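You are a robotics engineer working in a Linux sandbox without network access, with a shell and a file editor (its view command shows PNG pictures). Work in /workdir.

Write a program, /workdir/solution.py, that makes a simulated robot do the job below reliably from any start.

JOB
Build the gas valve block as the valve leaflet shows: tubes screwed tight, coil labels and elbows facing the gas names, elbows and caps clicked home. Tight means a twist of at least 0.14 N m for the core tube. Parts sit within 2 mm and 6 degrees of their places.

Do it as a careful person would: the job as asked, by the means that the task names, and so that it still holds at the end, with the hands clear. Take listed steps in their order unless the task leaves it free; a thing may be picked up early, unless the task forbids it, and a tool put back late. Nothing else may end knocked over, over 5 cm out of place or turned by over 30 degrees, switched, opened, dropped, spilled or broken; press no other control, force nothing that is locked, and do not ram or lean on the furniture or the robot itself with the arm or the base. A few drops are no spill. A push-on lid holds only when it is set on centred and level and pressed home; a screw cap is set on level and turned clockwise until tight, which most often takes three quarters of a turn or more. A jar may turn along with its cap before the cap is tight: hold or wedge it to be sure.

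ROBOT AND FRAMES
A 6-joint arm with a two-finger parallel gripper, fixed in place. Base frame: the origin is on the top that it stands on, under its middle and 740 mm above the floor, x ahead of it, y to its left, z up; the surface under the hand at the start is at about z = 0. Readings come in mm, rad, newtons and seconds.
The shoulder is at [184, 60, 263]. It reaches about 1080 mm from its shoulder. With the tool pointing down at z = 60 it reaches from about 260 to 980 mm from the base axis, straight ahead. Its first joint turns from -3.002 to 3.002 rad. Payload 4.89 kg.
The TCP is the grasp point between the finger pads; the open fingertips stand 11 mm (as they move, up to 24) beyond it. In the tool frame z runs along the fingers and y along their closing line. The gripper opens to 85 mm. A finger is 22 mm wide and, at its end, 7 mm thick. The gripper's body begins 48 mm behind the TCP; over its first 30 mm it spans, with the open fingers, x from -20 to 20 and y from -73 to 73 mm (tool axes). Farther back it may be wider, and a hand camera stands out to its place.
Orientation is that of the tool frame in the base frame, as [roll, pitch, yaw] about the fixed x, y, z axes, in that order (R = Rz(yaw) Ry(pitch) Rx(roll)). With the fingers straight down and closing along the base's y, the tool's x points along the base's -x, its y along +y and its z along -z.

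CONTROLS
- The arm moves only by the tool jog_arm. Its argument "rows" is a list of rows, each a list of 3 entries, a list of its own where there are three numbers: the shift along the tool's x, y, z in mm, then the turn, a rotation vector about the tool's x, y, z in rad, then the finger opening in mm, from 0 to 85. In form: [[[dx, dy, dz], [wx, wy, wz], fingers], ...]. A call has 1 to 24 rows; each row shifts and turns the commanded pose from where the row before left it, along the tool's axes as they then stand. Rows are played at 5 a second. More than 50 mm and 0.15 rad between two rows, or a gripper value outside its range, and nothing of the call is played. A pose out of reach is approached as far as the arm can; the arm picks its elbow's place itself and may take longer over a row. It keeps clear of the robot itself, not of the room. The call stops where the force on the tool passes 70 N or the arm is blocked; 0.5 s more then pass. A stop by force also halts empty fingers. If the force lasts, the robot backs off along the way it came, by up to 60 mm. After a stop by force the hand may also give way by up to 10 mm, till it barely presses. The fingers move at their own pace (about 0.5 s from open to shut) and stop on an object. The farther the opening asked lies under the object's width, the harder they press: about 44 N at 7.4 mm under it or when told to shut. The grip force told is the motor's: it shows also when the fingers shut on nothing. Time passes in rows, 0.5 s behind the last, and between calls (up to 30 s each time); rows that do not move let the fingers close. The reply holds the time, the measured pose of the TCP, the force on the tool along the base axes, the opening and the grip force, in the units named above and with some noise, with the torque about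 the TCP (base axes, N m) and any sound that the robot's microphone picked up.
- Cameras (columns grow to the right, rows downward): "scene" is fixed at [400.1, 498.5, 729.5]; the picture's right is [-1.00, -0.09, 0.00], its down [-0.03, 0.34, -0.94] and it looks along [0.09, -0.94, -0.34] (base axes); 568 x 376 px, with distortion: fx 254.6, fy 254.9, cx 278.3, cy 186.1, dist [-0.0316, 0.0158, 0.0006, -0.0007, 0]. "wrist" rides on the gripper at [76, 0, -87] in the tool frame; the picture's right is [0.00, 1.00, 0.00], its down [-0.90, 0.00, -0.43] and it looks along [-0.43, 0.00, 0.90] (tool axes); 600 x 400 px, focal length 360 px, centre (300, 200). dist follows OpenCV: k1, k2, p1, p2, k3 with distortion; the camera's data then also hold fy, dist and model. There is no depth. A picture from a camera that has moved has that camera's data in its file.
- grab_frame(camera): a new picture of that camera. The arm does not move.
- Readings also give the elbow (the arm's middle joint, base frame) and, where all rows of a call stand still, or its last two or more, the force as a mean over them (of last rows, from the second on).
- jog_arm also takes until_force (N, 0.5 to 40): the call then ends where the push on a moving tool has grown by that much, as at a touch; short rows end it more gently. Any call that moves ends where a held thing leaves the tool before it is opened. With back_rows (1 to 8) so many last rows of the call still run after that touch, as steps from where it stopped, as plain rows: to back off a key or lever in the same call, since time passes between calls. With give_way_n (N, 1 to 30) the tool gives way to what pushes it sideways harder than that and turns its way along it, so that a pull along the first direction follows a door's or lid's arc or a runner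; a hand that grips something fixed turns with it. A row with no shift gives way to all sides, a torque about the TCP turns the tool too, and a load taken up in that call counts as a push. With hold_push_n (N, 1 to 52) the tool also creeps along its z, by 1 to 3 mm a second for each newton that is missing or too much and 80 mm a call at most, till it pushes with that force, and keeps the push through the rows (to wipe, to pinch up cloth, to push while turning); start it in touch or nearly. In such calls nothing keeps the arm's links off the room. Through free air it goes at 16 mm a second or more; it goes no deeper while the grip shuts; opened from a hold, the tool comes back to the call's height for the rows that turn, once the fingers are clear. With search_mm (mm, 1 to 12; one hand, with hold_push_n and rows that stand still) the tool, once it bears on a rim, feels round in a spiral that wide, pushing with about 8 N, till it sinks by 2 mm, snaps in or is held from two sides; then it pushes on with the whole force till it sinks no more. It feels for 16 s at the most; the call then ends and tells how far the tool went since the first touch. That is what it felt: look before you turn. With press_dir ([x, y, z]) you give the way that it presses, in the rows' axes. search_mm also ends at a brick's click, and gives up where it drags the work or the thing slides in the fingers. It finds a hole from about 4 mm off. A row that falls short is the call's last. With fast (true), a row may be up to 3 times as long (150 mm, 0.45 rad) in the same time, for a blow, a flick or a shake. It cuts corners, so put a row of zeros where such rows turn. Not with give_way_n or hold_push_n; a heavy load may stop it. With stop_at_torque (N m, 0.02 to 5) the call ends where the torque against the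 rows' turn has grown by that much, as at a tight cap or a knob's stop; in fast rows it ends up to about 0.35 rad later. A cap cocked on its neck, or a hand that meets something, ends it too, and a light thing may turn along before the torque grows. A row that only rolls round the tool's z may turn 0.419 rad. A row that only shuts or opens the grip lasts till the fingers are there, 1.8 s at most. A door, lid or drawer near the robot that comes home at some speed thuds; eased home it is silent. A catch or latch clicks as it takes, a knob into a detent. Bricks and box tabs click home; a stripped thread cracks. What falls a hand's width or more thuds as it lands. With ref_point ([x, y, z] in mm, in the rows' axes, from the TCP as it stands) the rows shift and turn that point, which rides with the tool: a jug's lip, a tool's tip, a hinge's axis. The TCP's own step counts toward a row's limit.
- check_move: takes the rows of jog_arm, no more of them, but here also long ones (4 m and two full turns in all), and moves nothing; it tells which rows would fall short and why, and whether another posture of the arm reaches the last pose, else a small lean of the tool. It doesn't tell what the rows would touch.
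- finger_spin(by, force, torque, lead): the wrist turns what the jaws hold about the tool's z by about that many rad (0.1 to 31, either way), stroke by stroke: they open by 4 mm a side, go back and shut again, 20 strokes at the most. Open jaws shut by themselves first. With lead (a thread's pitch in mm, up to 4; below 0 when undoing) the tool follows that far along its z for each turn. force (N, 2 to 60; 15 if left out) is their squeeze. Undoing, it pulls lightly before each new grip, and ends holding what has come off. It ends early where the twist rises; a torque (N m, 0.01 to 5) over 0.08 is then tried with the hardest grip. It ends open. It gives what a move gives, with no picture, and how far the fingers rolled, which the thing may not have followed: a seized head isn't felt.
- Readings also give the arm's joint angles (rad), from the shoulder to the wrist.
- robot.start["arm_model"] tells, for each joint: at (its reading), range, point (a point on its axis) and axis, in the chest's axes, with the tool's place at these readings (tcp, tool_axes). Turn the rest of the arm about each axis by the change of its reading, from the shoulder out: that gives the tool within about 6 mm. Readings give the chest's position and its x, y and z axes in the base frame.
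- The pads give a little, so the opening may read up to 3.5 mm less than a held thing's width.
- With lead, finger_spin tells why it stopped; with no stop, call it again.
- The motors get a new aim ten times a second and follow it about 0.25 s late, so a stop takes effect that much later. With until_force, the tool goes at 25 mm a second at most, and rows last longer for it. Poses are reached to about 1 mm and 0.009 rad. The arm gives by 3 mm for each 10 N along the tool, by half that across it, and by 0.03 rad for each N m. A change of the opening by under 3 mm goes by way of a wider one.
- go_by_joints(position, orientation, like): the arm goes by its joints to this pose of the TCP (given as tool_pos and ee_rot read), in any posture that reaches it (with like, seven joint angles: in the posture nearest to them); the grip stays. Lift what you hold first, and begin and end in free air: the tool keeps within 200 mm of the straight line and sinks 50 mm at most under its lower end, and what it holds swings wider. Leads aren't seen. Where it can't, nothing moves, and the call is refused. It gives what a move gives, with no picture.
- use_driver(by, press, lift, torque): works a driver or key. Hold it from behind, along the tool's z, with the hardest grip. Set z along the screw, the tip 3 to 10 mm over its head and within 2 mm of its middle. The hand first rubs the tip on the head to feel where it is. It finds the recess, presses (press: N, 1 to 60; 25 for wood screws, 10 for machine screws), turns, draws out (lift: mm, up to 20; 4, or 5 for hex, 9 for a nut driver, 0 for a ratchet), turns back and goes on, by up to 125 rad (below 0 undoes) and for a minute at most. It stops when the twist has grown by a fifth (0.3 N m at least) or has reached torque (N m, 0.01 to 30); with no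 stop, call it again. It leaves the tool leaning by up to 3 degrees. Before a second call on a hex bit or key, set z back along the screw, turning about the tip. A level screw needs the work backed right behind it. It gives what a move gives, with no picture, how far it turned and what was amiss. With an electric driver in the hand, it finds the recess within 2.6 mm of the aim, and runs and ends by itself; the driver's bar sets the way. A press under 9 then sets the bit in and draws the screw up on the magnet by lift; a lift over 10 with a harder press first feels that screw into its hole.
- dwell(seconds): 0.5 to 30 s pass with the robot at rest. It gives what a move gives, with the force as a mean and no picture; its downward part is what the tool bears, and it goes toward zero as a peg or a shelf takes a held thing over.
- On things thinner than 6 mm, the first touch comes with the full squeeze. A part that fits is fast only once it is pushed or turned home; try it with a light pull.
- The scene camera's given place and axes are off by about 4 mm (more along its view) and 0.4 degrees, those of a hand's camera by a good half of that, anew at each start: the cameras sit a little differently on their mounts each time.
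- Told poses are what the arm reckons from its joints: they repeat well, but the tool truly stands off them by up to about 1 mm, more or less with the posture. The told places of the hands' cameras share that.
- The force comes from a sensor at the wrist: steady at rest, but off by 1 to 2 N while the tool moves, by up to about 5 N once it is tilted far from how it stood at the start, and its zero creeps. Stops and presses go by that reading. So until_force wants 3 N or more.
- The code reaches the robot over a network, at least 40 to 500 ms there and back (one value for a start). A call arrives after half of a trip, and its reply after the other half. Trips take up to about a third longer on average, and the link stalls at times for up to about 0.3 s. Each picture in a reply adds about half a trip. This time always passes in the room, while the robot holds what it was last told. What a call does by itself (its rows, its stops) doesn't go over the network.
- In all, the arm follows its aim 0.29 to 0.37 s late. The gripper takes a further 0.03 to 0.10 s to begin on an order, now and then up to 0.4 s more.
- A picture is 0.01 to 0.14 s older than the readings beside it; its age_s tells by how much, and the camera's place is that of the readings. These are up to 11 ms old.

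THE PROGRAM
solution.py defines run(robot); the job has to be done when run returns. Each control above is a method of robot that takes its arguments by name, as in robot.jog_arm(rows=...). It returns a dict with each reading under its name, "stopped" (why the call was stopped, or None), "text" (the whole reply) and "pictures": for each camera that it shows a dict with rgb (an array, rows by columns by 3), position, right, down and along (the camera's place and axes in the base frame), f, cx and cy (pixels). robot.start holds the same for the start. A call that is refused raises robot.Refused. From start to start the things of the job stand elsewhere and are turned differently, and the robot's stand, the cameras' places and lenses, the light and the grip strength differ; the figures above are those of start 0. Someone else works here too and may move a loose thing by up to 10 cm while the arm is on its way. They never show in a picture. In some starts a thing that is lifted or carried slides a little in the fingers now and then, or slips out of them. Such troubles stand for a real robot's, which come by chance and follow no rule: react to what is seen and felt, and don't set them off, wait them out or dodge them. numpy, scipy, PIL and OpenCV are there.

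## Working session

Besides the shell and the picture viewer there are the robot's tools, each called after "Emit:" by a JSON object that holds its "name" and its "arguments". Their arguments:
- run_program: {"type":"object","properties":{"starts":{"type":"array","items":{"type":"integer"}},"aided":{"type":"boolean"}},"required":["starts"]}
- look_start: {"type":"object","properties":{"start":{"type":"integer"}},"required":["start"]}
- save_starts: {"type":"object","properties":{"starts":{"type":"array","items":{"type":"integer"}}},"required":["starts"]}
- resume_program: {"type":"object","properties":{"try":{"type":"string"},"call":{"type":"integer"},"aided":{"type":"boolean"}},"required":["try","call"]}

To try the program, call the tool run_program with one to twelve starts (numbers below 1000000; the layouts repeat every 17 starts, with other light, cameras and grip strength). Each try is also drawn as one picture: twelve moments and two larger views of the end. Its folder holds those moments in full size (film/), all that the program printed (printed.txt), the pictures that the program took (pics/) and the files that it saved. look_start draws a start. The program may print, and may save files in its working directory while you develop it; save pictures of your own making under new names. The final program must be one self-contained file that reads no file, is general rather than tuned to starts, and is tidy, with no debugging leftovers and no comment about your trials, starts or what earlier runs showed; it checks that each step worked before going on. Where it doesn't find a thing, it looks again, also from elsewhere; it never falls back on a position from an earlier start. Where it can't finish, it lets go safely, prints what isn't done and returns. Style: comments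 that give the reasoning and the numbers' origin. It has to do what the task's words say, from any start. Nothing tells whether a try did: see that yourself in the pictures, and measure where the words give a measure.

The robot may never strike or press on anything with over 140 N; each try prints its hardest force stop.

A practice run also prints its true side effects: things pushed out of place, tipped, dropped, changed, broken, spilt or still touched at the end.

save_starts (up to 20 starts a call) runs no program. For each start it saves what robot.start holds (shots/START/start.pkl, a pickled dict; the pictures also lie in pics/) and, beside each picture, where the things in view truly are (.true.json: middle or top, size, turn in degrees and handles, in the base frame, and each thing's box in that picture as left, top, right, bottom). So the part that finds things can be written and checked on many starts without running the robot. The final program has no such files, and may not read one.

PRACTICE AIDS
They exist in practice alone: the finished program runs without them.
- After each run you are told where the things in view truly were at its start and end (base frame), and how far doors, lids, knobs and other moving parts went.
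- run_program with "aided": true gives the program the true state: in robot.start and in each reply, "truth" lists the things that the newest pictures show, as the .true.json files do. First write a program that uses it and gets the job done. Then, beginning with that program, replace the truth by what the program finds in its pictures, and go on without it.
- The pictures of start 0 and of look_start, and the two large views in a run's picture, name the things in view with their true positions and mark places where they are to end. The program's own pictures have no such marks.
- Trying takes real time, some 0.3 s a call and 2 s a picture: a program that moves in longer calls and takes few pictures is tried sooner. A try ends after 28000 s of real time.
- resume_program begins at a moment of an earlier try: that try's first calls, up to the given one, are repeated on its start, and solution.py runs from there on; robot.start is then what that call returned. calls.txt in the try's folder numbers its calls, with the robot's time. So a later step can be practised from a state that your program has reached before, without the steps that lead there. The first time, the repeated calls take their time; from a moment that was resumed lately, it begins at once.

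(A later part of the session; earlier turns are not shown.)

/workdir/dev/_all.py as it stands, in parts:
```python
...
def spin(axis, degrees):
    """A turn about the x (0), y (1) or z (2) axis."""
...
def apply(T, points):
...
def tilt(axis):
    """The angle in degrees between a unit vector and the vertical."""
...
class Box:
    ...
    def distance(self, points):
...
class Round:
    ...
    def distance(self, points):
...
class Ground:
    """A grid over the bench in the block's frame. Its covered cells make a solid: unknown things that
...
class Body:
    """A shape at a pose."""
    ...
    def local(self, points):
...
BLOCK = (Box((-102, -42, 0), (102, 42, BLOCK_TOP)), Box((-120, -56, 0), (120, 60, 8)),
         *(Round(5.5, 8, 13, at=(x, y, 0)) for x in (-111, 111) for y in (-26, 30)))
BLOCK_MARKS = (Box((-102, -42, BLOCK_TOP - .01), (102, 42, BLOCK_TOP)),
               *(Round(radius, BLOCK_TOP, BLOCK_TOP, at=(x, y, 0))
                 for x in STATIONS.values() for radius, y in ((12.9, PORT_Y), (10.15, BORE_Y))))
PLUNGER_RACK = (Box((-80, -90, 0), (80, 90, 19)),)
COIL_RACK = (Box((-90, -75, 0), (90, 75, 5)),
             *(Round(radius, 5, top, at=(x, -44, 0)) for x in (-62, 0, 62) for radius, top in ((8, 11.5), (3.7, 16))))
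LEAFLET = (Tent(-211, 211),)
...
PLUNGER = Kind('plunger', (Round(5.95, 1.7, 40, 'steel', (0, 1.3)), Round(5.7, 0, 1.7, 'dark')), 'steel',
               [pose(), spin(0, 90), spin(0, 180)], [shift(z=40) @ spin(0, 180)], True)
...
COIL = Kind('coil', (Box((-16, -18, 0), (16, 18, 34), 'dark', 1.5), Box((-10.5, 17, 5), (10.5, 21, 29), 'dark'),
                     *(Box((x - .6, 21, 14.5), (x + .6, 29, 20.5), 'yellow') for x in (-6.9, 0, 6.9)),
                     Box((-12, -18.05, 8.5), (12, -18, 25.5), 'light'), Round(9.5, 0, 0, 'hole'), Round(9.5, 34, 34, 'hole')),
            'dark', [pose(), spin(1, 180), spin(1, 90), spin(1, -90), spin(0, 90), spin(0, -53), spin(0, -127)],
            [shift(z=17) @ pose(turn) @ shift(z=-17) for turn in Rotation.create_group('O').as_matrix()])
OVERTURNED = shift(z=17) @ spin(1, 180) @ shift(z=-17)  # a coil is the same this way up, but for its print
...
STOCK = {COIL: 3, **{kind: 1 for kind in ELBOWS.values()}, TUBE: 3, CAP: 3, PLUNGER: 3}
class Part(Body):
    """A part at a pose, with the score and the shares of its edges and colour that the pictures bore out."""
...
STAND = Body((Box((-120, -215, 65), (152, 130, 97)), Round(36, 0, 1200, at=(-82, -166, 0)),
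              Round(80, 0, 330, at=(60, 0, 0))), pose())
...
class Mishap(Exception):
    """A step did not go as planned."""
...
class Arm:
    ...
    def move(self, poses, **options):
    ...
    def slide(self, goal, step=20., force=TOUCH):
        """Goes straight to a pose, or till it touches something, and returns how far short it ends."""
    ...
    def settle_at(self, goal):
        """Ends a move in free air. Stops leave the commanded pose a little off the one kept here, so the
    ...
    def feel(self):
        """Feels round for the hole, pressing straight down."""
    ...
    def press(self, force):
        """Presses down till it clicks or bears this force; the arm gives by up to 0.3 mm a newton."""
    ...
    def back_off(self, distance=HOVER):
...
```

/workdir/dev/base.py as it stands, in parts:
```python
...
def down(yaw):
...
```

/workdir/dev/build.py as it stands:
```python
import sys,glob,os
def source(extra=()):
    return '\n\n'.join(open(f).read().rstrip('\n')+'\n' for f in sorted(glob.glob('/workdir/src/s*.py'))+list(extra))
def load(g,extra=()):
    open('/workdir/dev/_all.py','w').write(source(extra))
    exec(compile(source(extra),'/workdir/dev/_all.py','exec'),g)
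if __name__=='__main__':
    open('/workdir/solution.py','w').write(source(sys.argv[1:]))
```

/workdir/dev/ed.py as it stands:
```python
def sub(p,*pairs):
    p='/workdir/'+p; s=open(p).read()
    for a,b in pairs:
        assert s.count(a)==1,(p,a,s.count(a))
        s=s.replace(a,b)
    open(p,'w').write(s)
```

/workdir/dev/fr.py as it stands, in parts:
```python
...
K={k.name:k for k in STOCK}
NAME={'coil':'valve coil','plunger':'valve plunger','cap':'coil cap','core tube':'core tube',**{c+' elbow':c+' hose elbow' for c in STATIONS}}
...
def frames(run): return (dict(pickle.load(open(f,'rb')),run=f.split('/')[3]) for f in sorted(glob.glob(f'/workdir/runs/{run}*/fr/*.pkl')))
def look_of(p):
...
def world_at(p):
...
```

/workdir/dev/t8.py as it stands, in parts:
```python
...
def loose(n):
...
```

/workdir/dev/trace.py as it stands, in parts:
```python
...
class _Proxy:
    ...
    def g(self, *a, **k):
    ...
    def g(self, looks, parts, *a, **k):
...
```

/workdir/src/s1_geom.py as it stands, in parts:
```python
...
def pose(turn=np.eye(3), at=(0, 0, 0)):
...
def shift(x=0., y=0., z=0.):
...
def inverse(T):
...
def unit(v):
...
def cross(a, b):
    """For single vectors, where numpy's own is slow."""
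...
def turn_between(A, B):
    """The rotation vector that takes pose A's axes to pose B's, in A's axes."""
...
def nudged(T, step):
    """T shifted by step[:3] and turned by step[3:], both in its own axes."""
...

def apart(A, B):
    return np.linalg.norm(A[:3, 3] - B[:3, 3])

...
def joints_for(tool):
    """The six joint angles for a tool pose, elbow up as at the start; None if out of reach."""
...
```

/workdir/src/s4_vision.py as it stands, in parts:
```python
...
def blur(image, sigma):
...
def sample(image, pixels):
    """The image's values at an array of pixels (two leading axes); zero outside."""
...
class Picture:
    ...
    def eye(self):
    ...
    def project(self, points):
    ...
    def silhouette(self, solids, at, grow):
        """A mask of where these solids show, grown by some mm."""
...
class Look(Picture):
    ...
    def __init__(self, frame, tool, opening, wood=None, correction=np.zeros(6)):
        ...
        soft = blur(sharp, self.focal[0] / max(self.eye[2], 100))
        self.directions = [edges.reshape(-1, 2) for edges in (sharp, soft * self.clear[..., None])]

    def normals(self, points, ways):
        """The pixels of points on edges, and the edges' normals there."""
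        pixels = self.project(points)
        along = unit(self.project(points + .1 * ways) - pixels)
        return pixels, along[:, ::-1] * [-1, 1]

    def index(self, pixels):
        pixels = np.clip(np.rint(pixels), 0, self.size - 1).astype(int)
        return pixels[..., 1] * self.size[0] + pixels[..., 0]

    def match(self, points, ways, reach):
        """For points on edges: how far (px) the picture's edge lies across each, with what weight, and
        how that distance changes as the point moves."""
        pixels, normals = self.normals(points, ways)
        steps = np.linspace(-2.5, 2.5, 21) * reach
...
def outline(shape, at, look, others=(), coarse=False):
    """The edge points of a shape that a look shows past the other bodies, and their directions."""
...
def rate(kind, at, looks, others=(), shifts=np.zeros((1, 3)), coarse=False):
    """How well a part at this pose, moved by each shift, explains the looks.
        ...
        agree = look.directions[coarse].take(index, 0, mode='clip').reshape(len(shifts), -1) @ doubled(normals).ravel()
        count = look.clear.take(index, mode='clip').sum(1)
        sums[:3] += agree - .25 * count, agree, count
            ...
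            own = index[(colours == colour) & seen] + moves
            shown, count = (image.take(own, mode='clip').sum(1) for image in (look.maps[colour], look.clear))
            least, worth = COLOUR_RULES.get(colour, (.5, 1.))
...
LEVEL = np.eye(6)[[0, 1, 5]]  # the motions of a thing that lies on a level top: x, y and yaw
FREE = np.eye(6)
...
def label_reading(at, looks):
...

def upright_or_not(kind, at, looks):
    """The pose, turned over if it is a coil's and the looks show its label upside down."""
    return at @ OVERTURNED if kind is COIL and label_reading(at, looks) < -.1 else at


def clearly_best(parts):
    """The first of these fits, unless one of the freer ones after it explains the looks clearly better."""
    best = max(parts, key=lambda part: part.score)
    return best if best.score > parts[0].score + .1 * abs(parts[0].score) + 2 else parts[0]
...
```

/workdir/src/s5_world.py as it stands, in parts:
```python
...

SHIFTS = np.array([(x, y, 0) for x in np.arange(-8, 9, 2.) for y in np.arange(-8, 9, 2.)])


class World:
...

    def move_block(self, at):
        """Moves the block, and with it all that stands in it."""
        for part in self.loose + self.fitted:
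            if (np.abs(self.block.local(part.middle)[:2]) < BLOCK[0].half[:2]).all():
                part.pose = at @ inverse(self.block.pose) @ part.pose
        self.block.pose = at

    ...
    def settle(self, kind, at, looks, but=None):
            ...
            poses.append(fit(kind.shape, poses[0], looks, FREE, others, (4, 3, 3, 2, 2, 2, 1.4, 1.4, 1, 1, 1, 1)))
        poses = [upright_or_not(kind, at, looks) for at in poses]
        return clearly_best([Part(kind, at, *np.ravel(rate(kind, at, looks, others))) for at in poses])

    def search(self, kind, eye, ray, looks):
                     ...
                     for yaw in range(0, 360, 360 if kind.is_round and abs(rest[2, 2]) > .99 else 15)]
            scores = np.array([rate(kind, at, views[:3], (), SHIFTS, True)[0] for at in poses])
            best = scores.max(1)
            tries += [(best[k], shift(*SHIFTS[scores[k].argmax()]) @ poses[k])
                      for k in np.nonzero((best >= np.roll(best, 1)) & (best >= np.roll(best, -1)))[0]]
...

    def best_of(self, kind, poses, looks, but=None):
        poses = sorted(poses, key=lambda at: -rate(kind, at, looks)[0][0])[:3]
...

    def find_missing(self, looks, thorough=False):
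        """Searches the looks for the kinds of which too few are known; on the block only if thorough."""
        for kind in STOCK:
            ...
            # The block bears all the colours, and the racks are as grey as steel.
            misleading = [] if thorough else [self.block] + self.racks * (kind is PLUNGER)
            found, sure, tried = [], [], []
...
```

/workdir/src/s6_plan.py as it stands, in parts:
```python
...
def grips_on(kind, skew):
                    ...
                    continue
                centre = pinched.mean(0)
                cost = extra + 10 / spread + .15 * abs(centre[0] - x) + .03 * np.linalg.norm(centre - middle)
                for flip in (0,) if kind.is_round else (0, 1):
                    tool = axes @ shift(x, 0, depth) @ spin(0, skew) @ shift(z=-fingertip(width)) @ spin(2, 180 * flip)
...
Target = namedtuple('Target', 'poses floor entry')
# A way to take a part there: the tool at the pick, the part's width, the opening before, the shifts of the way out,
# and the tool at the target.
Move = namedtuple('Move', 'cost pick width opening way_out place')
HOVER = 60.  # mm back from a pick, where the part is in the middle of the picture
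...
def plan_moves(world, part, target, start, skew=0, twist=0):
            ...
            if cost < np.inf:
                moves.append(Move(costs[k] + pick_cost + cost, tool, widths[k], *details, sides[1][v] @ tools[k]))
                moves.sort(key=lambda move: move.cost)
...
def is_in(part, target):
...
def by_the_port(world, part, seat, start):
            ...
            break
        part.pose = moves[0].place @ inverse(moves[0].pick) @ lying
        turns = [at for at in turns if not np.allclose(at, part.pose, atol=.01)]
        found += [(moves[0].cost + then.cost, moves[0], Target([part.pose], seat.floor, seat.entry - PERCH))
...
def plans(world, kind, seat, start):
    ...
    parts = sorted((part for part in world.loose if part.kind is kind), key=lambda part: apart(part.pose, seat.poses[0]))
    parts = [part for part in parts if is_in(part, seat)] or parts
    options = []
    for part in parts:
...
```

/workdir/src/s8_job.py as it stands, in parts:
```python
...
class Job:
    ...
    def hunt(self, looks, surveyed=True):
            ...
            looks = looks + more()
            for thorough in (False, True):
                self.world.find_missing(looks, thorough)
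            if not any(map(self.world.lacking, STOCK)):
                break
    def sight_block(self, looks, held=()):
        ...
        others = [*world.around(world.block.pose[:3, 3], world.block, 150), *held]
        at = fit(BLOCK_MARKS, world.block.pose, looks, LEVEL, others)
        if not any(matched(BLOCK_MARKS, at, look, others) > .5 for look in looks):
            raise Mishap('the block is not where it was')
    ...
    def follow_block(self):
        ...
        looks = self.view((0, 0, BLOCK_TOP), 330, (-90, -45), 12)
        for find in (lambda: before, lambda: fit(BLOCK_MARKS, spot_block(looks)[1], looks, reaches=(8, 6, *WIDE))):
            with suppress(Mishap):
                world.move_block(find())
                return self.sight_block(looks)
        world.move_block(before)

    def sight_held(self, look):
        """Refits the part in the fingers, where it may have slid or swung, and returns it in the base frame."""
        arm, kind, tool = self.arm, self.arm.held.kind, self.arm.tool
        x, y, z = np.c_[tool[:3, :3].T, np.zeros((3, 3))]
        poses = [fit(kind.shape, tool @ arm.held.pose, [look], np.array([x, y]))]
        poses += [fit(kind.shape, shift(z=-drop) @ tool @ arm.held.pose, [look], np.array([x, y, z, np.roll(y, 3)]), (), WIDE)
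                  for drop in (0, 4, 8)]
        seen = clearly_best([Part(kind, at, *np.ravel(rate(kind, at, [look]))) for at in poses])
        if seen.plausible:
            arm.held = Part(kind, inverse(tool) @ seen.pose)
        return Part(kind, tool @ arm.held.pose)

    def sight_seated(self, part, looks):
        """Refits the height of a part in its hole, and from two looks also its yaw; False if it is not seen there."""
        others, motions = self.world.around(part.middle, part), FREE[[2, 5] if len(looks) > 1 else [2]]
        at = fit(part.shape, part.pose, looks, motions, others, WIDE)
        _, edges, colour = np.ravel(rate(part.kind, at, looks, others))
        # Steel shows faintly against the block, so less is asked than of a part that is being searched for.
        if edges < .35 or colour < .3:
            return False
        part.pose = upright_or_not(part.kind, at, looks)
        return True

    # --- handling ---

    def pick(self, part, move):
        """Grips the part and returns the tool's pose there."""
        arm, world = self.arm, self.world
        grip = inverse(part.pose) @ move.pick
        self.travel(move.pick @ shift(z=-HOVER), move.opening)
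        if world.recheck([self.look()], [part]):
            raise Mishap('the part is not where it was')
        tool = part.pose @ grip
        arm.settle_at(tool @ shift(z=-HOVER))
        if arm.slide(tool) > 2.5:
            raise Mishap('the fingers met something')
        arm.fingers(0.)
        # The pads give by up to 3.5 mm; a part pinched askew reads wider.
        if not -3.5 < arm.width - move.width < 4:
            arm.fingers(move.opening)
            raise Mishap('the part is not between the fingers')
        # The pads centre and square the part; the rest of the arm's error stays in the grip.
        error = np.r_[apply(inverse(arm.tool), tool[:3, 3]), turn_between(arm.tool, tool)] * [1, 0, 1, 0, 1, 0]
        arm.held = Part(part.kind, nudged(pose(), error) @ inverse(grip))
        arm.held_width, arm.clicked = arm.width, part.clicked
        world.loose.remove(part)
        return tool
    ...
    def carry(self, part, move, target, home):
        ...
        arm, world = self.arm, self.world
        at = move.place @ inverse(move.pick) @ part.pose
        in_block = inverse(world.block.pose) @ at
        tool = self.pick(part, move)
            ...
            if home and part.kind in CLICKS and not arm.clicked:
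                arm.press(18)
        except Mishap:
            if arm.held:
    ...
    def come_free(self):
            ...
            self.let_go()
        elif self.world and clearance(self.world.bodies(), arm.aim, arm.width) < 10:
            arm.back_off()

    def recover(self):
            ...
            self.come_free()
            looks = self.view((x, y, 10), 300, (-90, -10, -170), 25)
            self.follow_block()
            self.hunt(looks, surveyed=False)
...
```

```bash
cd /workdir && grep -H "GONE" runs/01[345]*/log.txt | cut -c1-60; for r in 015_start119 015_start120 015_start125; do echo == $r; grep -n "GONE\|MISHAP\|> carry\|> set_down\|found" runs/$r/log.txt | sed 's/  */ /g' | awk 'NR>15' | cut -c1-150 | head -22; done
```

```text
runs/015_start119/log.txt:        recheck <plunger [-66.7  2
runs/015_start119/log.txt:        recheck <plunger [-391.8  
runs/015_start119/log.txt:      recheck <plunger [ -42.9 -30
runs/015_start119/log.txt:        recheck <core tube [-217.6
runs/015_start125/log.txt:        recheck <plunger [-0.5 20.
runs/015_start125/log.txt:        recheck <plunger [-241.6 -
== 015_start119
78: > carry <plunger [-91.4 99.3 -0. ] t0> <move c3.1 w12 o28 lean 0/0> <target [-66. 20. 27.]> True
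103: ! MISHAP the part slipped out
104: ! MISHAP the part slipped out
156: found <plunger [-183.6 -60.1 26.4] t122> e0.62 c0.79 [err [-91.7 -74.4 -4.1] tilt 122/0]
158: > carry <plunger [-263. -122.5 -0. ] t0> <move c3.3 w12 o28 lean 0/0> <target [-66. 20. 27.]> True
206: ! MISHAP the part does not stand where it was put
227: recheck <plunger [-66.7 24.1 27. ] t0> moved 4.2 e0.04 c0.92 [err [ -2.9 -12.3 -3. ] tilt 0/46] GONE
228: found <plunger [-36.1 117.5 3.5] t93> e0.62 c0.69 [err [ 0.8 0.8 -3.6] tilt 93/90]
231: > carry <plunger [-399. 57.7 -0. ] t0> <move c3.1 w12 o28 lean 0/0> <target [-66. 20. 27.]> True
287: ! MISHAP the part does not go in
288: > set_down [3]
297: ! MISHAP the part does not go in
318: recheck <plunger [-391.8 55.6 -8.6] t11> moved 12.0 e0.17 c0.53 [err [10. -7.3 5.1] tilt 11/90] GONE
319: found <plunger [-402.2 57.7 5.9] t90> e0.71 c0.76 [err [-1. -0.7 -0.1] tilt 90/90]
322: > carry <plunger [-402.2 57.7 5.9] t90> <move c12.9 w12 o28 lean 30/60> <target [ -40. -300. 0.]> False
333: > set_down [2]
343: recheck <plunger [ -42.9 -302.9 1.8] t20> moved 2.9 e0.05 c0.07 [err [-3.4 -0.6 0.6] tilt 20/0] GONE
344: ! MISHAP the part does not stand where it was put
365: found <plunger [ -40.4 -300.4 -0. ] t0> e0.87 c0.36 [err [-0. 0.2 0. ] tilt 0/0]
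368: > carry <plunger [ -40.4 -300.4 -0. ] t0> <move c3.1 w12 o28 lean 0/0> <target [-66. 20. 27.]> True
424: ! MISHAP the part does not go in
425: > set_down [3]
== 015_start120
78: > carry <plunger [ -33.3 -105.5 0. ] t0> <move c3.1 w12 o28 lean 0/0> <target [-66. 20. 27.]> True
112: > carry <plunger [-269.3 95.7 0. ] t0> <move c3.1 w12 o28 lean 0/0> <target [-0. 20. 27.]> True
146: > carry <plunger [-307.2 159.1 0. ] t0> <move c3.8 w12 o28 lean 15/15> <target [66. 20. 27.]> True
256: ! MISHAP a part cannot be made to sit right
== 015_start125
78: > carry <plunger [-110.3 -117.5 -0. ] t0> <move c3.2 w12 o28 lean 0/0> <target [-66. 20. 27.]> True
112: > carry <plunger [-197.2 -131.1 -0. ] t0> <move c7.5 w12 o28 lean 30/30> <target [-0. 20. 27.]> True
146: > carry <plunger [ 0. 20. 33.4] t0> <move c3.2 w12 o28 lean 0/0> <target [ 0. 20. 27.]> True
151: recheck <plunger [-0.5 20.7 33.4] t0> moved 0.8 e0.33 c0.98 [err [2. 0.6 6.4] tilt 0/0] GONE
152: ! MISHAP the part is not where it was
153: ! MISHAP the part is not where it was
205: found <plunger [-308.4 -68.5 13.6] t85> e0.67 c0.90 [err [66.7 48.1 -4.8] tilt 85/0]
207: > carry <plunger [-240.1 -135. -0. ] t0> <move c8.2 w12 o28 lean 45/45> <target [-0. 20. 27.]> True
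263: ! MISHAP the part does not go in
264: > set_down [4]
274: ! MISHAP the part does not go in
297: > carry <plunger [-240. -132.1 -5.3] t7> <move c9.1 w12 o28 lean 38/45> <target [-0. 20. 27.]> True
302: recheck <plunger [-241.6 -131.9 -5.3] t7> moved 1.6 e0.20 c0.06 [err [24.8 7.3 8.5] tilt 7/90] GONE
303: ! MISHAP the part is not where it was
304: ! MISHAP the part is not where it was
326: found <plunger [-121.2 54.5 5.9] t90> e0.66 c0.95 [err [ 36. 35.1 -41.1] tilt 90/0]
432: ! MISHAP the plunger of the red station could not be fitted
433: ! MISHAP the plunger of the red station could not be fitted
```

```bash
cd /workdir && sed -n '322,344p' runs/015_start119/log.txt | sed 's/^ *//' | cut -c1-170; cd dev; python vw.py 015_start119:89:-66,20,45:60 015_start119:93:-66,20,45:60 015_start119:105:-66,20,45:60 015_start119:153:-66,20,45:110 015_start119:167:-66,20,45:60 015_start119:171:-66,20,45:60
```

```text
> carry <plunger [-402.2   57.7    5.9] t90> <move c12.9 w12 o28 lean 30/60> <target [ -40. -300.    0.]> False
> pick <plunger [-402.2   57.7    5.9] t90> <move c12.9 w12 o28 lean 30/60>
#248 t406 jog 10  -> [-357.1   20.1   81.1] F[-0.9  1.3  0.7] w28.0  
#249 t409 jog 3  -> [-356.8   16.7   79.9] F[-0.9  0.8  0.5] w28.0  
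#250 grab wrist
recheck <plunger [-403.    58.4    5.9] t90> moved 1.1 e0.81 c0.75 [err [ 0.1 -0.8 -0.1] tilt 90/90] 
#251 t411 jog 3  -> [-358.4   17.2   80.3] F[-0.7  0.8  0.7] w28.0  
#252 t414 jog 4 {'until_force': 6.0} -> [-378.5   40.    29.2] F[-0.3  1.4 -0.1] w28.0  
#253 t416 jog 2  -> [-378.4   40.    29.4] F[-0.1  1.1  0.9] w12.0  
= [-378.2   39.9   28.2] 
#254 t418 jog 6  -> [-378.    40.1   84.3] F[-0.6  1.5 -0.2] w12.0  
> set_down [2]
#256 t424 jog 24  -> [ -46.1 -280.3   53.5] F[ 2.5 -0.5 -0.1] w12.0  
#257 t425 jog 1  -> [ -50.8 -278.2   55.4] F[ 3.8 -1.5  0.8] w12.0  
#258 t427 jog 3  -> [ -51.6 -280.    56.3] F[ 3.5 -1.1  0.2] w12.0  
#259 t429 jog 7 {'until_force': 6.0} -> [ -51.4 -280.2   31.8] F[ 2.7 -1.2  3.6] w12.0  
> let_go
#260 t431 jog 2  -> [ -51.6 -279.9   30.9] F[ 4.1 -1.2  0.7] w19.5  
#261 t434 jog 4 {'until_force': 15} -> [ -77.6 -234.8   61. ] F[ 2.9 -0.8  0.4] w19.5  
= <plunger [ -45.6 -304.     1.8] t20> [err [-33.7 313.4 -29.4] tilt 20/44]
#262 grab wrist
recheck <plunger [ -42.9 -302.9    1.8] t20> moved 2.9 e0.05 c0.07 [err [-3.4 -0.6  0.6] tilt 20/0] GONE
! MISHAP the part does not stand where it was put
```

View /workdir/v/a.png

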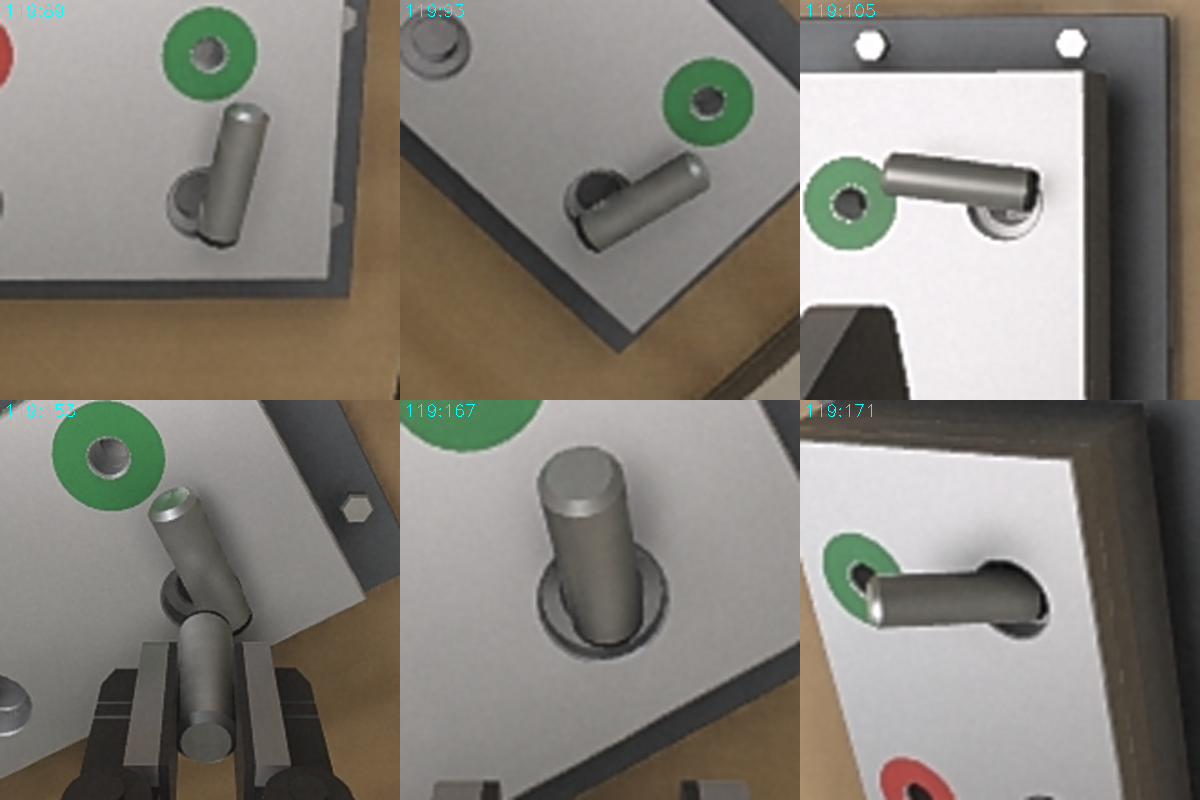

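```bash
cd /workdir && cp -r src /tmp/src_015 && cd dev && python - <<'E'
from ed import sub
sub('src/s1_geom.py',
('''def apart(A, B):''','''def pointed(T, axis):
    """T turned about its origin, by as little as will do, to have its z along a unit vector."""
    normal = cross(T[:3, 2], axis)
    angle = np.arctan2(np.linalg.norm(normal), T[:3, 2] @ axis)
    return pose(Rotation.from_rotvec(angle * unit(normal)).as_matrix() @ T[:3, :3], T[:3, 3])


def apart(A, B):'''))
sub('src/s4_vision.py',
('''def upright_or_not(kind, at, looks):
    """The pose, turned over if it is a coil's and the looks show its label upside down."""
    return at @ OVERTURNED if kind is COIL and label_reading(at, looks) < -.1 else at
''','''def upright_or_not(kind, at, looks):
    """The pose, turned over if it is a coil's and the looks show its label upside down."""
    return at @ OVERTURNED if kind is COIL and label_reading(at, looks) < -.1 else at


def rated(kind, at, looks, others=()):
    return Part(kind, at, *np.ravel(rate(kind, at, looks, others)))
'''))
sub('src/s5_world.py',
('''        poses = [upright_or_not(kind, at, looks) for at in poses]
        return clearly_best([Part(kind, at, *np.ravel(rate(kind, at, looks, others))) for at in poses])
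''','''        if kind.is_round:  # nothing shows a turn about its axis, so a fit must not add one
            poses = [pointed(pose(at[:3, :3], fitted[:3, 3]), fitted[:3, 2]) for fitted in poses]
        return clearly_best([rated(kind, upright_or_not(kind, fitted, looks), looks, others) for fitted in poses])
'''))
sub('src/s6_plan.py',
('''                centre = pinched.mean(0)
                cost = extra + 10 / spread + .15 * abs(centre[0] - x) + .03 * np.linalg.norm(centre - middle)
''','''                centre, overlap = pinched.mean(0), depth - pinched[:, 2].min()
                cost = extra + 10 / spread + (5 / overlap) ** 2 + .15 * abs(centre[0] - x) + .03 * np.linalg.norm(centre - middle)
'''),
('''# A way to take a part there: the tool at the pick, the part's width, the opening before, the shifts of the way out,
# and the tool at the target.
Move = namedtuple('Move', 'cost pick width opening way_out place')''',
'''# A way to take a part there: the tool at the pick, the part's pose in the tool's frame and its width, the opening
# before, the shifts of the way out, and the tool at the target.
Move = namedtuple('Move', 'cost pick held width opening way_out place')'''),
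('''                moves.append(Move(costs[k] + pick_cost + cost, tool, widths[k], *details, sides[1][v] @ tools[k]))''',
'''                moves.append(Move(costs[k] + pick_cost + cost, tool, inverse(tool) @ twisted, widths[k], *details,
                                  sides[1][v] @ tools[k]))'''),
('''        part.pose = moves[0].place @ inverse(moves[0].pick) @ lying
''','''        part.pose = moves[0].place @ moves[0].held
'''),
('''    parts = [part for part in parts if is_in(part, seat)] or parts
''','''    # One that has fallen on the block would be in the way of the others.
    parts = [part for part in parts if is_in(part, seat)] or [part for part in parts if world.on_block(part)] or parts
'''))
sub('src/s5_world.py',
('''    def move_block(self, at):
        """Moves the block, and with it all that stands in it."""
        for part in self.loose + self.fitted:
            if (np.abs(self.block.local(part.middle)[:2]) < BLOCK[0].half[:2]).all():
                part.pose = at @ inverse(self.block.pose) @ part.pose
''','''    def on_block(self, part):
        return (np.abs(self.block.local(part.middle)[:2]) < BLOCK[0].half[:2]).all()

    def move_block(self, at):
        """Moves the block, and with it all that stands in it."""
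        for part in filter(self.on_block, self.loose + self.fitted):
            part.pose = at @ inverse(self.block.pose) @ part.pose
'''))
sub('src/s8_job.py',
('''        at = fit(BLOCK_MARKS, world.block.pose, looks, LEVEL, others)
''','''        at = fit(BLOCK_MARKS, world.block.pose, looks, LEVEL, others, WIDE)
'''),
('''        for find in (lambda: before, lambda: fit(BLOCK_MARKS, spot_block(looks)[1], looks, reaches=(8, 6, *WIDE))):
            with suppress(Mishap):
                world.move_block(find())
                return self.sight_block(looks)
        world.move_block(before)
''','''        with suppress(Mishap):
            return self.sight_block(looks)
        if looks:
            world.move_block(fit(BLOCK_MARKS, spot_block(looks)[1], looks, reaches=(8, 6, *WIDE)))
            try:
                self.sight_block(looks)
            except Mishap:
                world.move_block(before)
'''),
('''    def sight_held(self, look):
        """Refits the part in the fingers, where it may have slid or swung, and returns it in the base frame."""
        arm, kind, tool = self.arm, self.arm.held.kind, self.arm.tool
        x, y, z = np.c_[tool[:3, :3].T, np.zeros((3, 3))]
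        poses = [fit(kind.shape, tool @ arm.held.pose, [look], np.array([x, y]))]
        poses += [fit(kind.shape, shift(z=-drop) @ tool @ arm.held.pose, [look], np.array([x, y, z, np.roll(y, 3)]), (), WIDE)
                  for drop in (0, 4, 8)]
        seen = clearly_best([Part(kind, at, *np.ravel(rate(kind, at, [look]))) for at in poses])
        if seen.plausible:
            arm.held = Part(kind, inverse(tool) @ seen.pose)
        return Part(kind, tool @ arm.held.pose)
''','''    def sight_held(self, look, gripped, doubtful):
        """Refits the part in the fingers from its pose as gripped, and returns it in the base frame.

        One view tells a slide along the fingers only poorly from a shift across them, so a slide or
        a swing is believed only if it is plain to see, or if the part has failed to go in."""
        kind, tool = gripped.kind, self.arm.tool
        x, y, z = np.c_[tool[:3, :3].T, np.zeros((3, 3))]

        def refit(drop, *motions):
            at = shift(z=-drop) @ tool @ gripped.pose
            return rated(kind, fit(kind.shape, at, [look], np.array(motions), (), WIDE), [look])

        seen = refit(0, x, y)
        slid = max((refit(drop, x, y, z, np.roll(y, 3)) for drop in (0, 4, 8, 12)), key=lambda part: part.score)
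        if slid.plausible and (slid.score > seen.score if doubtful else seen.edges < .45 and slid.score > 1.5 * seen.score):
            seen = slid
        self.arm.held = Part(kind, inverse(tool) @ seen.pose) if seen.edges > .35 else gripped
        return Part(kind, tool @ self.arm.held.pose)
'''),
('''        """Refits the height of a part in its hole, and from two looks also its yaw; False if it is not seen there."""
        others, motions = self.world.around(part.middle, part), FREE[[2, 5] if len(looks) > 1 else [2]]
        at = fit(part.shape, part.pose, looks, motions, others, WIDE)
        _, edges, colour = np.ravel(rate(part.kind, at, looks, others))
        # Steel shows faintly against the block, so less is asked than of a part that is being searched for.
        if edges < .35 or colour < .3:
            return False
        part.pose = upright_or_not(part.kind, at, looks)
        return True
''','''        """Refits the height of a part in its hole, and from two looks also its yaw; False if it is not seen there."""
        kind, others = part.kind, self.world.around(part.middle, part)
        if kind is PLUNGER:
            # Steel on the grey block can show as little as a fifth of its edges, too few to fit to;
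            # an empty bore shows under a tenth of them.
            return rated(kind, part.pose, looks, others).edges > .15
        motions = FREE[[2, 5] if len(looks) > 1 and not kind.is_round else [2]]
        seen = rated(kind, fit(part.shape, part.pose, looks, motions, others, WIDE), looks, others)
        if seen.edges < .4 or seen.colour < .3:
            return False
        part.pose = upright_or_not(kind, seen.pose, looks)
        return True
'''),
('''        grip = inverse(part.pose) @ move.pick
        self.travel(move.pick @ shift(z=-HOVER), move.opening)
        if world.recheck([self.look()], [part]):
            raise Mishap('the part is not where it was')
        tool = part.pose @ grip
        arm.settle_at''','''        grip = inverse(part.pose) @ move.pick
        self.travel(move.pick @ shift(z=-HOVER), move.opening)
        look = self.look()
        if world.on_block(part):
            self.sight_block([look])
        if world.recheck([look], [part]):
            raise Mishap('the part is not where it was')
        tool = part.pose @ grip
        if np.linalg.norm(turn_between(tool, move.pick)) > .25 or joints_for(tool) is None:
            raise Mishap('the part lies otherwise than it seemed')
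        arm.settle_at'''),
('''nudged(pose(), error) @ inverse(grip))''','''nudged(pose(), error) @ move.held)'''),
('''        arm, world = self.arm, self.world

        def goal(up):
            return shift(z=up) @ world.block.pose @ at @ inverse(arm.held.pose)

        self.travel(goal(entry + 15))
        for _ in range(3):
            look = self.look()
            self.sight_block([look], [self.sight_held(look)])
            arm.move(line(arm.aim, goal(entry + 5), 10., .05))
            arm.settle_at(goal(entry + 5))
            arm.slide(goal(0), 2.5)
            if (arm.tool - goal(0))[2, 3] > 2.5:
                arm.feel()
            if (arm.tool - goal(0))[2, 3] < max(3, entry / 3):
                return
            arm.move(line(arm.aim, shift(z=(goal(entry + 15) - arm.aim)[2, 3]) @ arm.aim, 10.))
            arm.settle_at(goal(entry + 15))
''','''        arm, world, gripped = self.arm, self.world, self.arm.held

        def goal(up):
            return shift(z=up) @ world.block.pose @ at @ inverse(arm.held.pose)

        def height():
            return (arm.tool - goal(0))[2, 3]

        self.travel(goal(entry + 15))
        for attempt in range(3):
            look = self.look()
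            self.sight_block([look], [self.sight_held(look, gripped, attempt == 1)])
            arm.slide(goal(entry + 5), 4.)
            if height() < entry + 7:
                arm.settle_at(goal(entry + 5))
                arm.slide(goal(0), 2.5)
                # A touch well above the hole's rim is something else, and is not to be rubbed on.
                if 2.5 < height() < entry + 3:
                    arm.feel()
                if height() < max(3, entry / 4):
                    return
            arm.move(line(arm.aim, shift(z=entry + 15 - height()) @ arm.aim, 10.))
            arm.settle_at(goal(entry + 15))
'''),
('''        at = move.place @ inverse(move.pick) @ part.pose
''','''        at = move.place @ move.held
'''),
('''                arm.press(18)
''','''                arm.press(24)
'''),
('''        elif self.world and clearance(self.world.bodies(), arm.aim, arm.width) < 10:
            arm.back_off()
''','''        elif self.world and clearance(self.world.bodies(), arm.aim, arm.width) < FAR:
            arm.back_off()
'''),
('''            looks = self.view((x, y, 10), 300, (-90, -10, -170), 25)
''','''            looks = self.view((x, y, max(self.world.floors(self.arm.aim[:3, 3])) + 10), 300, (-90, -10, -170), 25)
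'''))
E
grep -n "move.pick\|\.pick)" t10.py
```

```text
22:            held=Part(p.kind,inverse(m.pick)@p.pose); now=shift(z=tg.entry+15)@m.place
```

```bash
cd /workdir/dev && export OMP_NUM_THREADS=1 && python - <<'E'
from ed import sub
sub('src/s4_vision.py',
('''        self.directions = [edges.reshape(-1, 2) for edges in (sharp, soft * self.clear[..., None])]
''','''        self.directions = [edges.reshape(-1, 2) for edges in (sharp, soft * self.clear[..., None])]
        self.counted = self.clear.copy()

    def blank(self, furniture, parts):
        """Makes these parts and the furniture's edges count for nothing, so that only what is new stands out."""
        known = np.zeros(self.clear.shape, np.uint8)
        for body in furniture:
            known.ravel()[self.index(self.project(apply(body.pose, outline(body.shape, body.pose, self)[0])))] = 1
        self.counted &= cv2.dilate(known, np.ones((7, 7), np.uint8)) == 0
        for part in parts:
            self.counted &= ~self.silhouette(part.shape, part.pose, 1.5)
        for image in self.maps.values():
            image *= self.counted
        for edges in self.directions:
            edges *= self.counted.reshape(-1, 1)
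'''),
('''        count = look.clear.take(index, mode='clip').sum(1)''','''        count = look.counted.take(index, mode='clip').sum(1)'''),
('''for image in (look.maps[colour], look.clear))''','''for image in (look.maps[colour], look.counted))'''))
sub('src/s5_world.py',
('''SHIFTS = np.array([(x, y, 0) for x in np.arange(-8, 9, 2.) for y in np.arange(-8, 9, 2.)])
''','''def all_turns(kind):
    """Turns that cover all the ways a part could be turned, about 11 degrees apart if it is round and else 20."""
    count = 340 if kind.is_round else 100
    ways = [spin(2, 137.5 * k) @ spin(1, np.degrees(np.arccos(1 - (2 * k + 1) / count))) for k in range(count)]
    return [way @ spin(2, roll) for way in ways for roll in range(0, 360, 360 if kind.is_round else 20)]


LEVEL_SHIFTS = np.array(list(itertools.product(np.arange(-8, 9, 2.), np.arange(-8, 9, 2.), [0])))
FREE_SHIFTS = np.array(list(itertools.product(np.arange(-10, 11, 2.5), repeat=3)))
'''),
('''            scores = np.array([rate(kind, at, views[:3], (), SHIFTS, True)[0] for at in poses])
            best = scores.max(1)
            tries += [(best[k], shift(*SHIFTS[scores[k].argmax()]) @ poses[k])''',
'''            scores = np.array([rate(kind, at, views[:3], (), LEVEL_SHIFTS, True)[0] for at in poses])
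            best = scores.max(1)
            tries += [(best[k], shift(*LEVEL_SHIFTS[scores[k].argmax()]) @ poses[k])'''),
('''    def best_of(self''','''    def search_freely(self, kind, point, looks):
        """The best of all the ways in which a part of this kind could lean or hang near a point."""
        views = self.showing(point, looks)
        poses = [shift(*point) @ turn @ shift(*-kind.middle) for turn in all_turns(kind)] if len(views) > 1 else []
        scores = [rate(kind, at, views[:3], (), FREE_SHIFTS, True)[0] for at in poses]
        tries = sorted(zip(scores, poses), key=lambda entry: -entry[0].max())[:12]
        poses = [fit(kind.shape, shift(*FREE_SHIFTS[score.argmax()]) @ at, views, FREE, coarse=True) for score, at in tries]
        part = self.best_of(kind, poses, views)
        return part and self.best_of(kind, [part.pose] + [part.pose @ twin for twin in kind.twins], views)

    def best_of(self'''),
('''    def find_missing(self, looks, thorough=False):
        """Searches the looks for the kinds of which too few are known; on the block only if thorough."""''',
'''    def find_missing(self, looks):
        """Searches the looks for the kinds of which too few are known, lying on the bench or a rack."""'''),
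('''            misleading = [] if thorough else [self.block] + self.racks * (kind is PLUNGER)''',
'''            misleading = [self.block] + self.racks * (kind is PLUNGER)'''))
s=open('/workdir/src/s5_world.py').read()
s+='''
    def likely_places(self, kind, looks):
        """Points in the air over the bench where the looks agree on edges and the kind's colour, the likeliest first."""
        grid = np.stack(np.meshgrid(np.arange(-570, 570, 5.), np.arange(-400, 330, 5.), np.arange(5, 106, 5.)), -1)
        points = apply(self.block.pose, grid.reshape(len(grid), -1, 3))
        shown, seen = 0, 1
        for look in looks:
            size = 5 * look.focal[0] / look.eye[2]
            edges = np.linalg.norm(look.directions[1], axis=1).reshape(look.clear.shape)
            sign = np.sqrt(blur(look.maps[kind.colour], size) * blur(edges, size))
            votes = sample(np.dstack([sign, blur(np.float32(look.counted), size)]), look.project(points))
            shown, seen = shown + votes[..., 0], seen + votes[..., 1]
        likely = (shown / seen).reshape(grid.shape[:3])
        peaks = (likely == ndimage.maximum_filter(likely, 5)) & (likely > .1)
        points, likely = apply(self.block.pose, grid[peaks]), likely[peaks]
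        free = np.min([body.distance(points) for body in (STAND, *self.bodies())], 0) > -5
        return points[free][np.argsort(-likely[free])], np.sort(likely[free])[::-1]

    def find_fallen(self, looks):
        """Searches for the missing parts in any attitude and on or against anything; that takes longer."""
        for kind in filter(self.lacking, STOCK):
            for look in looks:
                look.blank([self.block, Body(BLOCK_MARKS, self.block.pose), *self.racks], self.loose + self.fitted)
            for point in self.likely_places(kind, looks)[0][:12 if kind.is_round else 4]:
                part = self.search_freely(kind, point, looks)
                if part and part.plausible:
                    self.loose.append(part)
                    if not self.lacking(kind):
                        break
'''
open('/workdir/src/s5_world.py','w').write(s)
sub('src/s8_job.py',('''            for thorough in (False, True):
                self.world.find_missing(looks, thorough)
''','''            self.world.find_missing(looks)
            self.world.find_fallen(looks)
'''))
open('fr.py','a').write('''
def world_full(run,p):
    w=world_at(p); f=f'/workdir/v/map_{run}.pkl'
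    if not os.path.exists(f):
        fs=[q for q in frames(run) if q['wood'] is not None][:12]
        for q in fs: q['correction']=p['correction']
        w.map_bench([look_of(q) for q in fs])
        pickle.dump(([r.pose for r in w.racks],w.leaflet.pose,w.clutter.shape[0].maps),open(f,'wb'))
    r,l,m=pickle.load(open(f,'rb')); g=Ground(np.zeros((2,2),bool)) if 0 else Ground.__new__(Ground); g.maps=m
    w.racks=[Body(PLUNGER_RACK,r[0]),Body(COIL_RACK,r[1])]; w.leaflet=Body(LEAFLET,l); w.clutter=Body((g,),w.block.pose)
    return w
def err(part,truth):
    c=[x for x in truth if x['name']==NAME[part.kind.name]]
    if not c: return 'none'
    x=min(c,key=lambda x:np.linalg.norm(part.middle-x['centre']))
    return f"err {(part.middle-x['centre']).round(1)} tilt {tilt(part.pose[:3,2]):.0f}/{x['tilt']}"
''')
E
cat > t19.py <<'E'
from fr import *
run=sys.argv[1]; kind=K[sys.argv[2]]; ps=[frame(run,int(n)) for n in sys.argv[3:]]
w=world_full(run,ps[-1]); L=[look_of(p) for p in ps]; T=[x for p in ps for x in p['truth']]
w.loose=[q for q in w.loose if any(x['name']==NAME[q.kind.name] and np.linalg.norm(q.middle-x['centre'])<8 for x in T) or not w.showing(q.middle,L)]
for l in L: l.blank([w.block,Body(BLOCK_MARKS,w.block.pose),*w.racks],w.loose+w.fitted)
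t=time.time(); P,V=w.likely_places(kind,L); print('places',len(P),time.time()-t)
for pt,v in list(zip(P,V))[:int(os.environ.get('N',8))]:
    t=time.time(); q=w.search_freely(kind,pt,L)
    print(w.block.local(pt),round(float(v),2),q and f's{q.score:.0f} e{q.edges:.2f} c{q.colour:.2f} {w.block.local(q.middle).round()} {err(q,T)}',round(time.time()-t,1))
E
python t19.py 015_start119 plunger 89 93; python t19.py 015_start119 plunger 89 93 $(seq 97 4 141); python t19.py 015_start119 plunger 171 175 179 183 187
```

```text
places 137 0.0885019302368164
[-45. 180.  50.] 0.57 s46 e0.53 c0.90 [-55. 195.  51.] err [ -17.7 -184.7    1.6] tilt 59/79 0.7
[-40. 165.  70.] 0.57 s41 e0.39 c0.96 [-55. 174.  61.] err [ -17.6 -164.3   12.4] tilt 103/79 0.6
[-70.   0.  55.] 0.55 s43 e0.73 c0.99 [-72.  11.  49.] err [-0.4 -0.8  0.2] tilt 93/79 0.6
[-25. 180.  40.] 0.54 s43 e0.41 c0.98 [-30. 191.  47.] err [ -42.4 -181.1   -1.9] tilt 72/79 0.6
[-65. 180.  55.] 0.54 s32 e0.31 c0.95 [-59. 182.  53.] err [ -13.6 -171.5    3.6] tilt 106/79 0.6
[110. 190.  60.] 0.53 None 0.0
[-90. 190.  45.] 0.52 s43 e0.48 c0.99 [-105.  187.   42.] err [  32.6 -176.9   -6.9] tilt 37/79 0.6
[125. 240.   5.] 0.52 None 0.0
places 547 0.561577558517456
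[-75.   5.  50.] 0.7 s35 e0.59 c0.98 [-72.  10.  49.] err [-0.2 -0.6 -0.3] tilt 81/79 1.0
[-45. 185.  45.] 0.67 s32 e0.31 c0.92 [-48. 194.  51.] err [ -24.3 -184.6    2.5] tilt 82/79 1.0
[210.  45.   5.] 0.64 s8 e0.30 c0.90 [216.  35.  10.] err [-288.3  -25.3  -38.6] tilt 71/79 1.0
[-70. 190.  40.] 0.63 s38 e0.34 c1.00 [-71. 180.  37.] err [  -1.7 -170.4  -12.2] tilt 92/79 0.9
[-145.  190.   40.] 0.63 s37 e0.35 c1.00 [-139.  189.   35.] err [  66.2 -179.4  -13.6] tilt 98/79 0.8
[-35. 205.   5.] 0.62 None 0.0
[190.  25.   5.] 0.62 s11 e0.07 c0.94 [204.  40.   1.] err [-276.9  -29.9  -48.4] tilt 92/79 1.0
[-25. 185.  30.] 0.62 s36 e0.31 c1.00 [-37. 186.  36.] err [ -35.6 -176.1  -13.3] tilt 99/79 0.9
places 218 0.20089435577392578
[-45. 185.  45.] 0.71 s30 e0.27 c1.00 [-47. 176.  35.] err [  6.9 -76.9  28.7] tilt 80/90 1.0
[-25. 185.  30.] 0.67 s33 e0.28 c1.00 [-11. 172.  24.] err [-29.4 -72.1  17.9] tilt 75/90 0.9
[-145.  190.   40.] 0.63 s40 e0.41 c0.94 [-134.  198.   38.] err [ 93.8 -99.1  31.8] tilt 62/90 0.6
[-40.  95.   5.] 0.63 s60 e0.65 c0.72 [-40.  99.   4.] err [ 0.4  0.4 -2.2] tilt 95/90 0.9
[-125.  185.   30.] 0.61 s31 e0.30 c1.00 [-138.  178.   32.] err [ 98.3 -78.4  25.6] tilt 102/90 0.9
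[-70.   5.  45.] 0.61 s35 e0.74 c0.97 [-69.  13.  51.] err [-0.4 -0.2  0.8] tilt 47/46 0.9
[-50. 180.  90.] 0.61 s40 e0.35 c0.99 [-56. 169. 107.] err [ 15.5 -69.3 101.3] tilt 58/90 0.6
[-55. 215.   5.] 0.6 None 0.0
```

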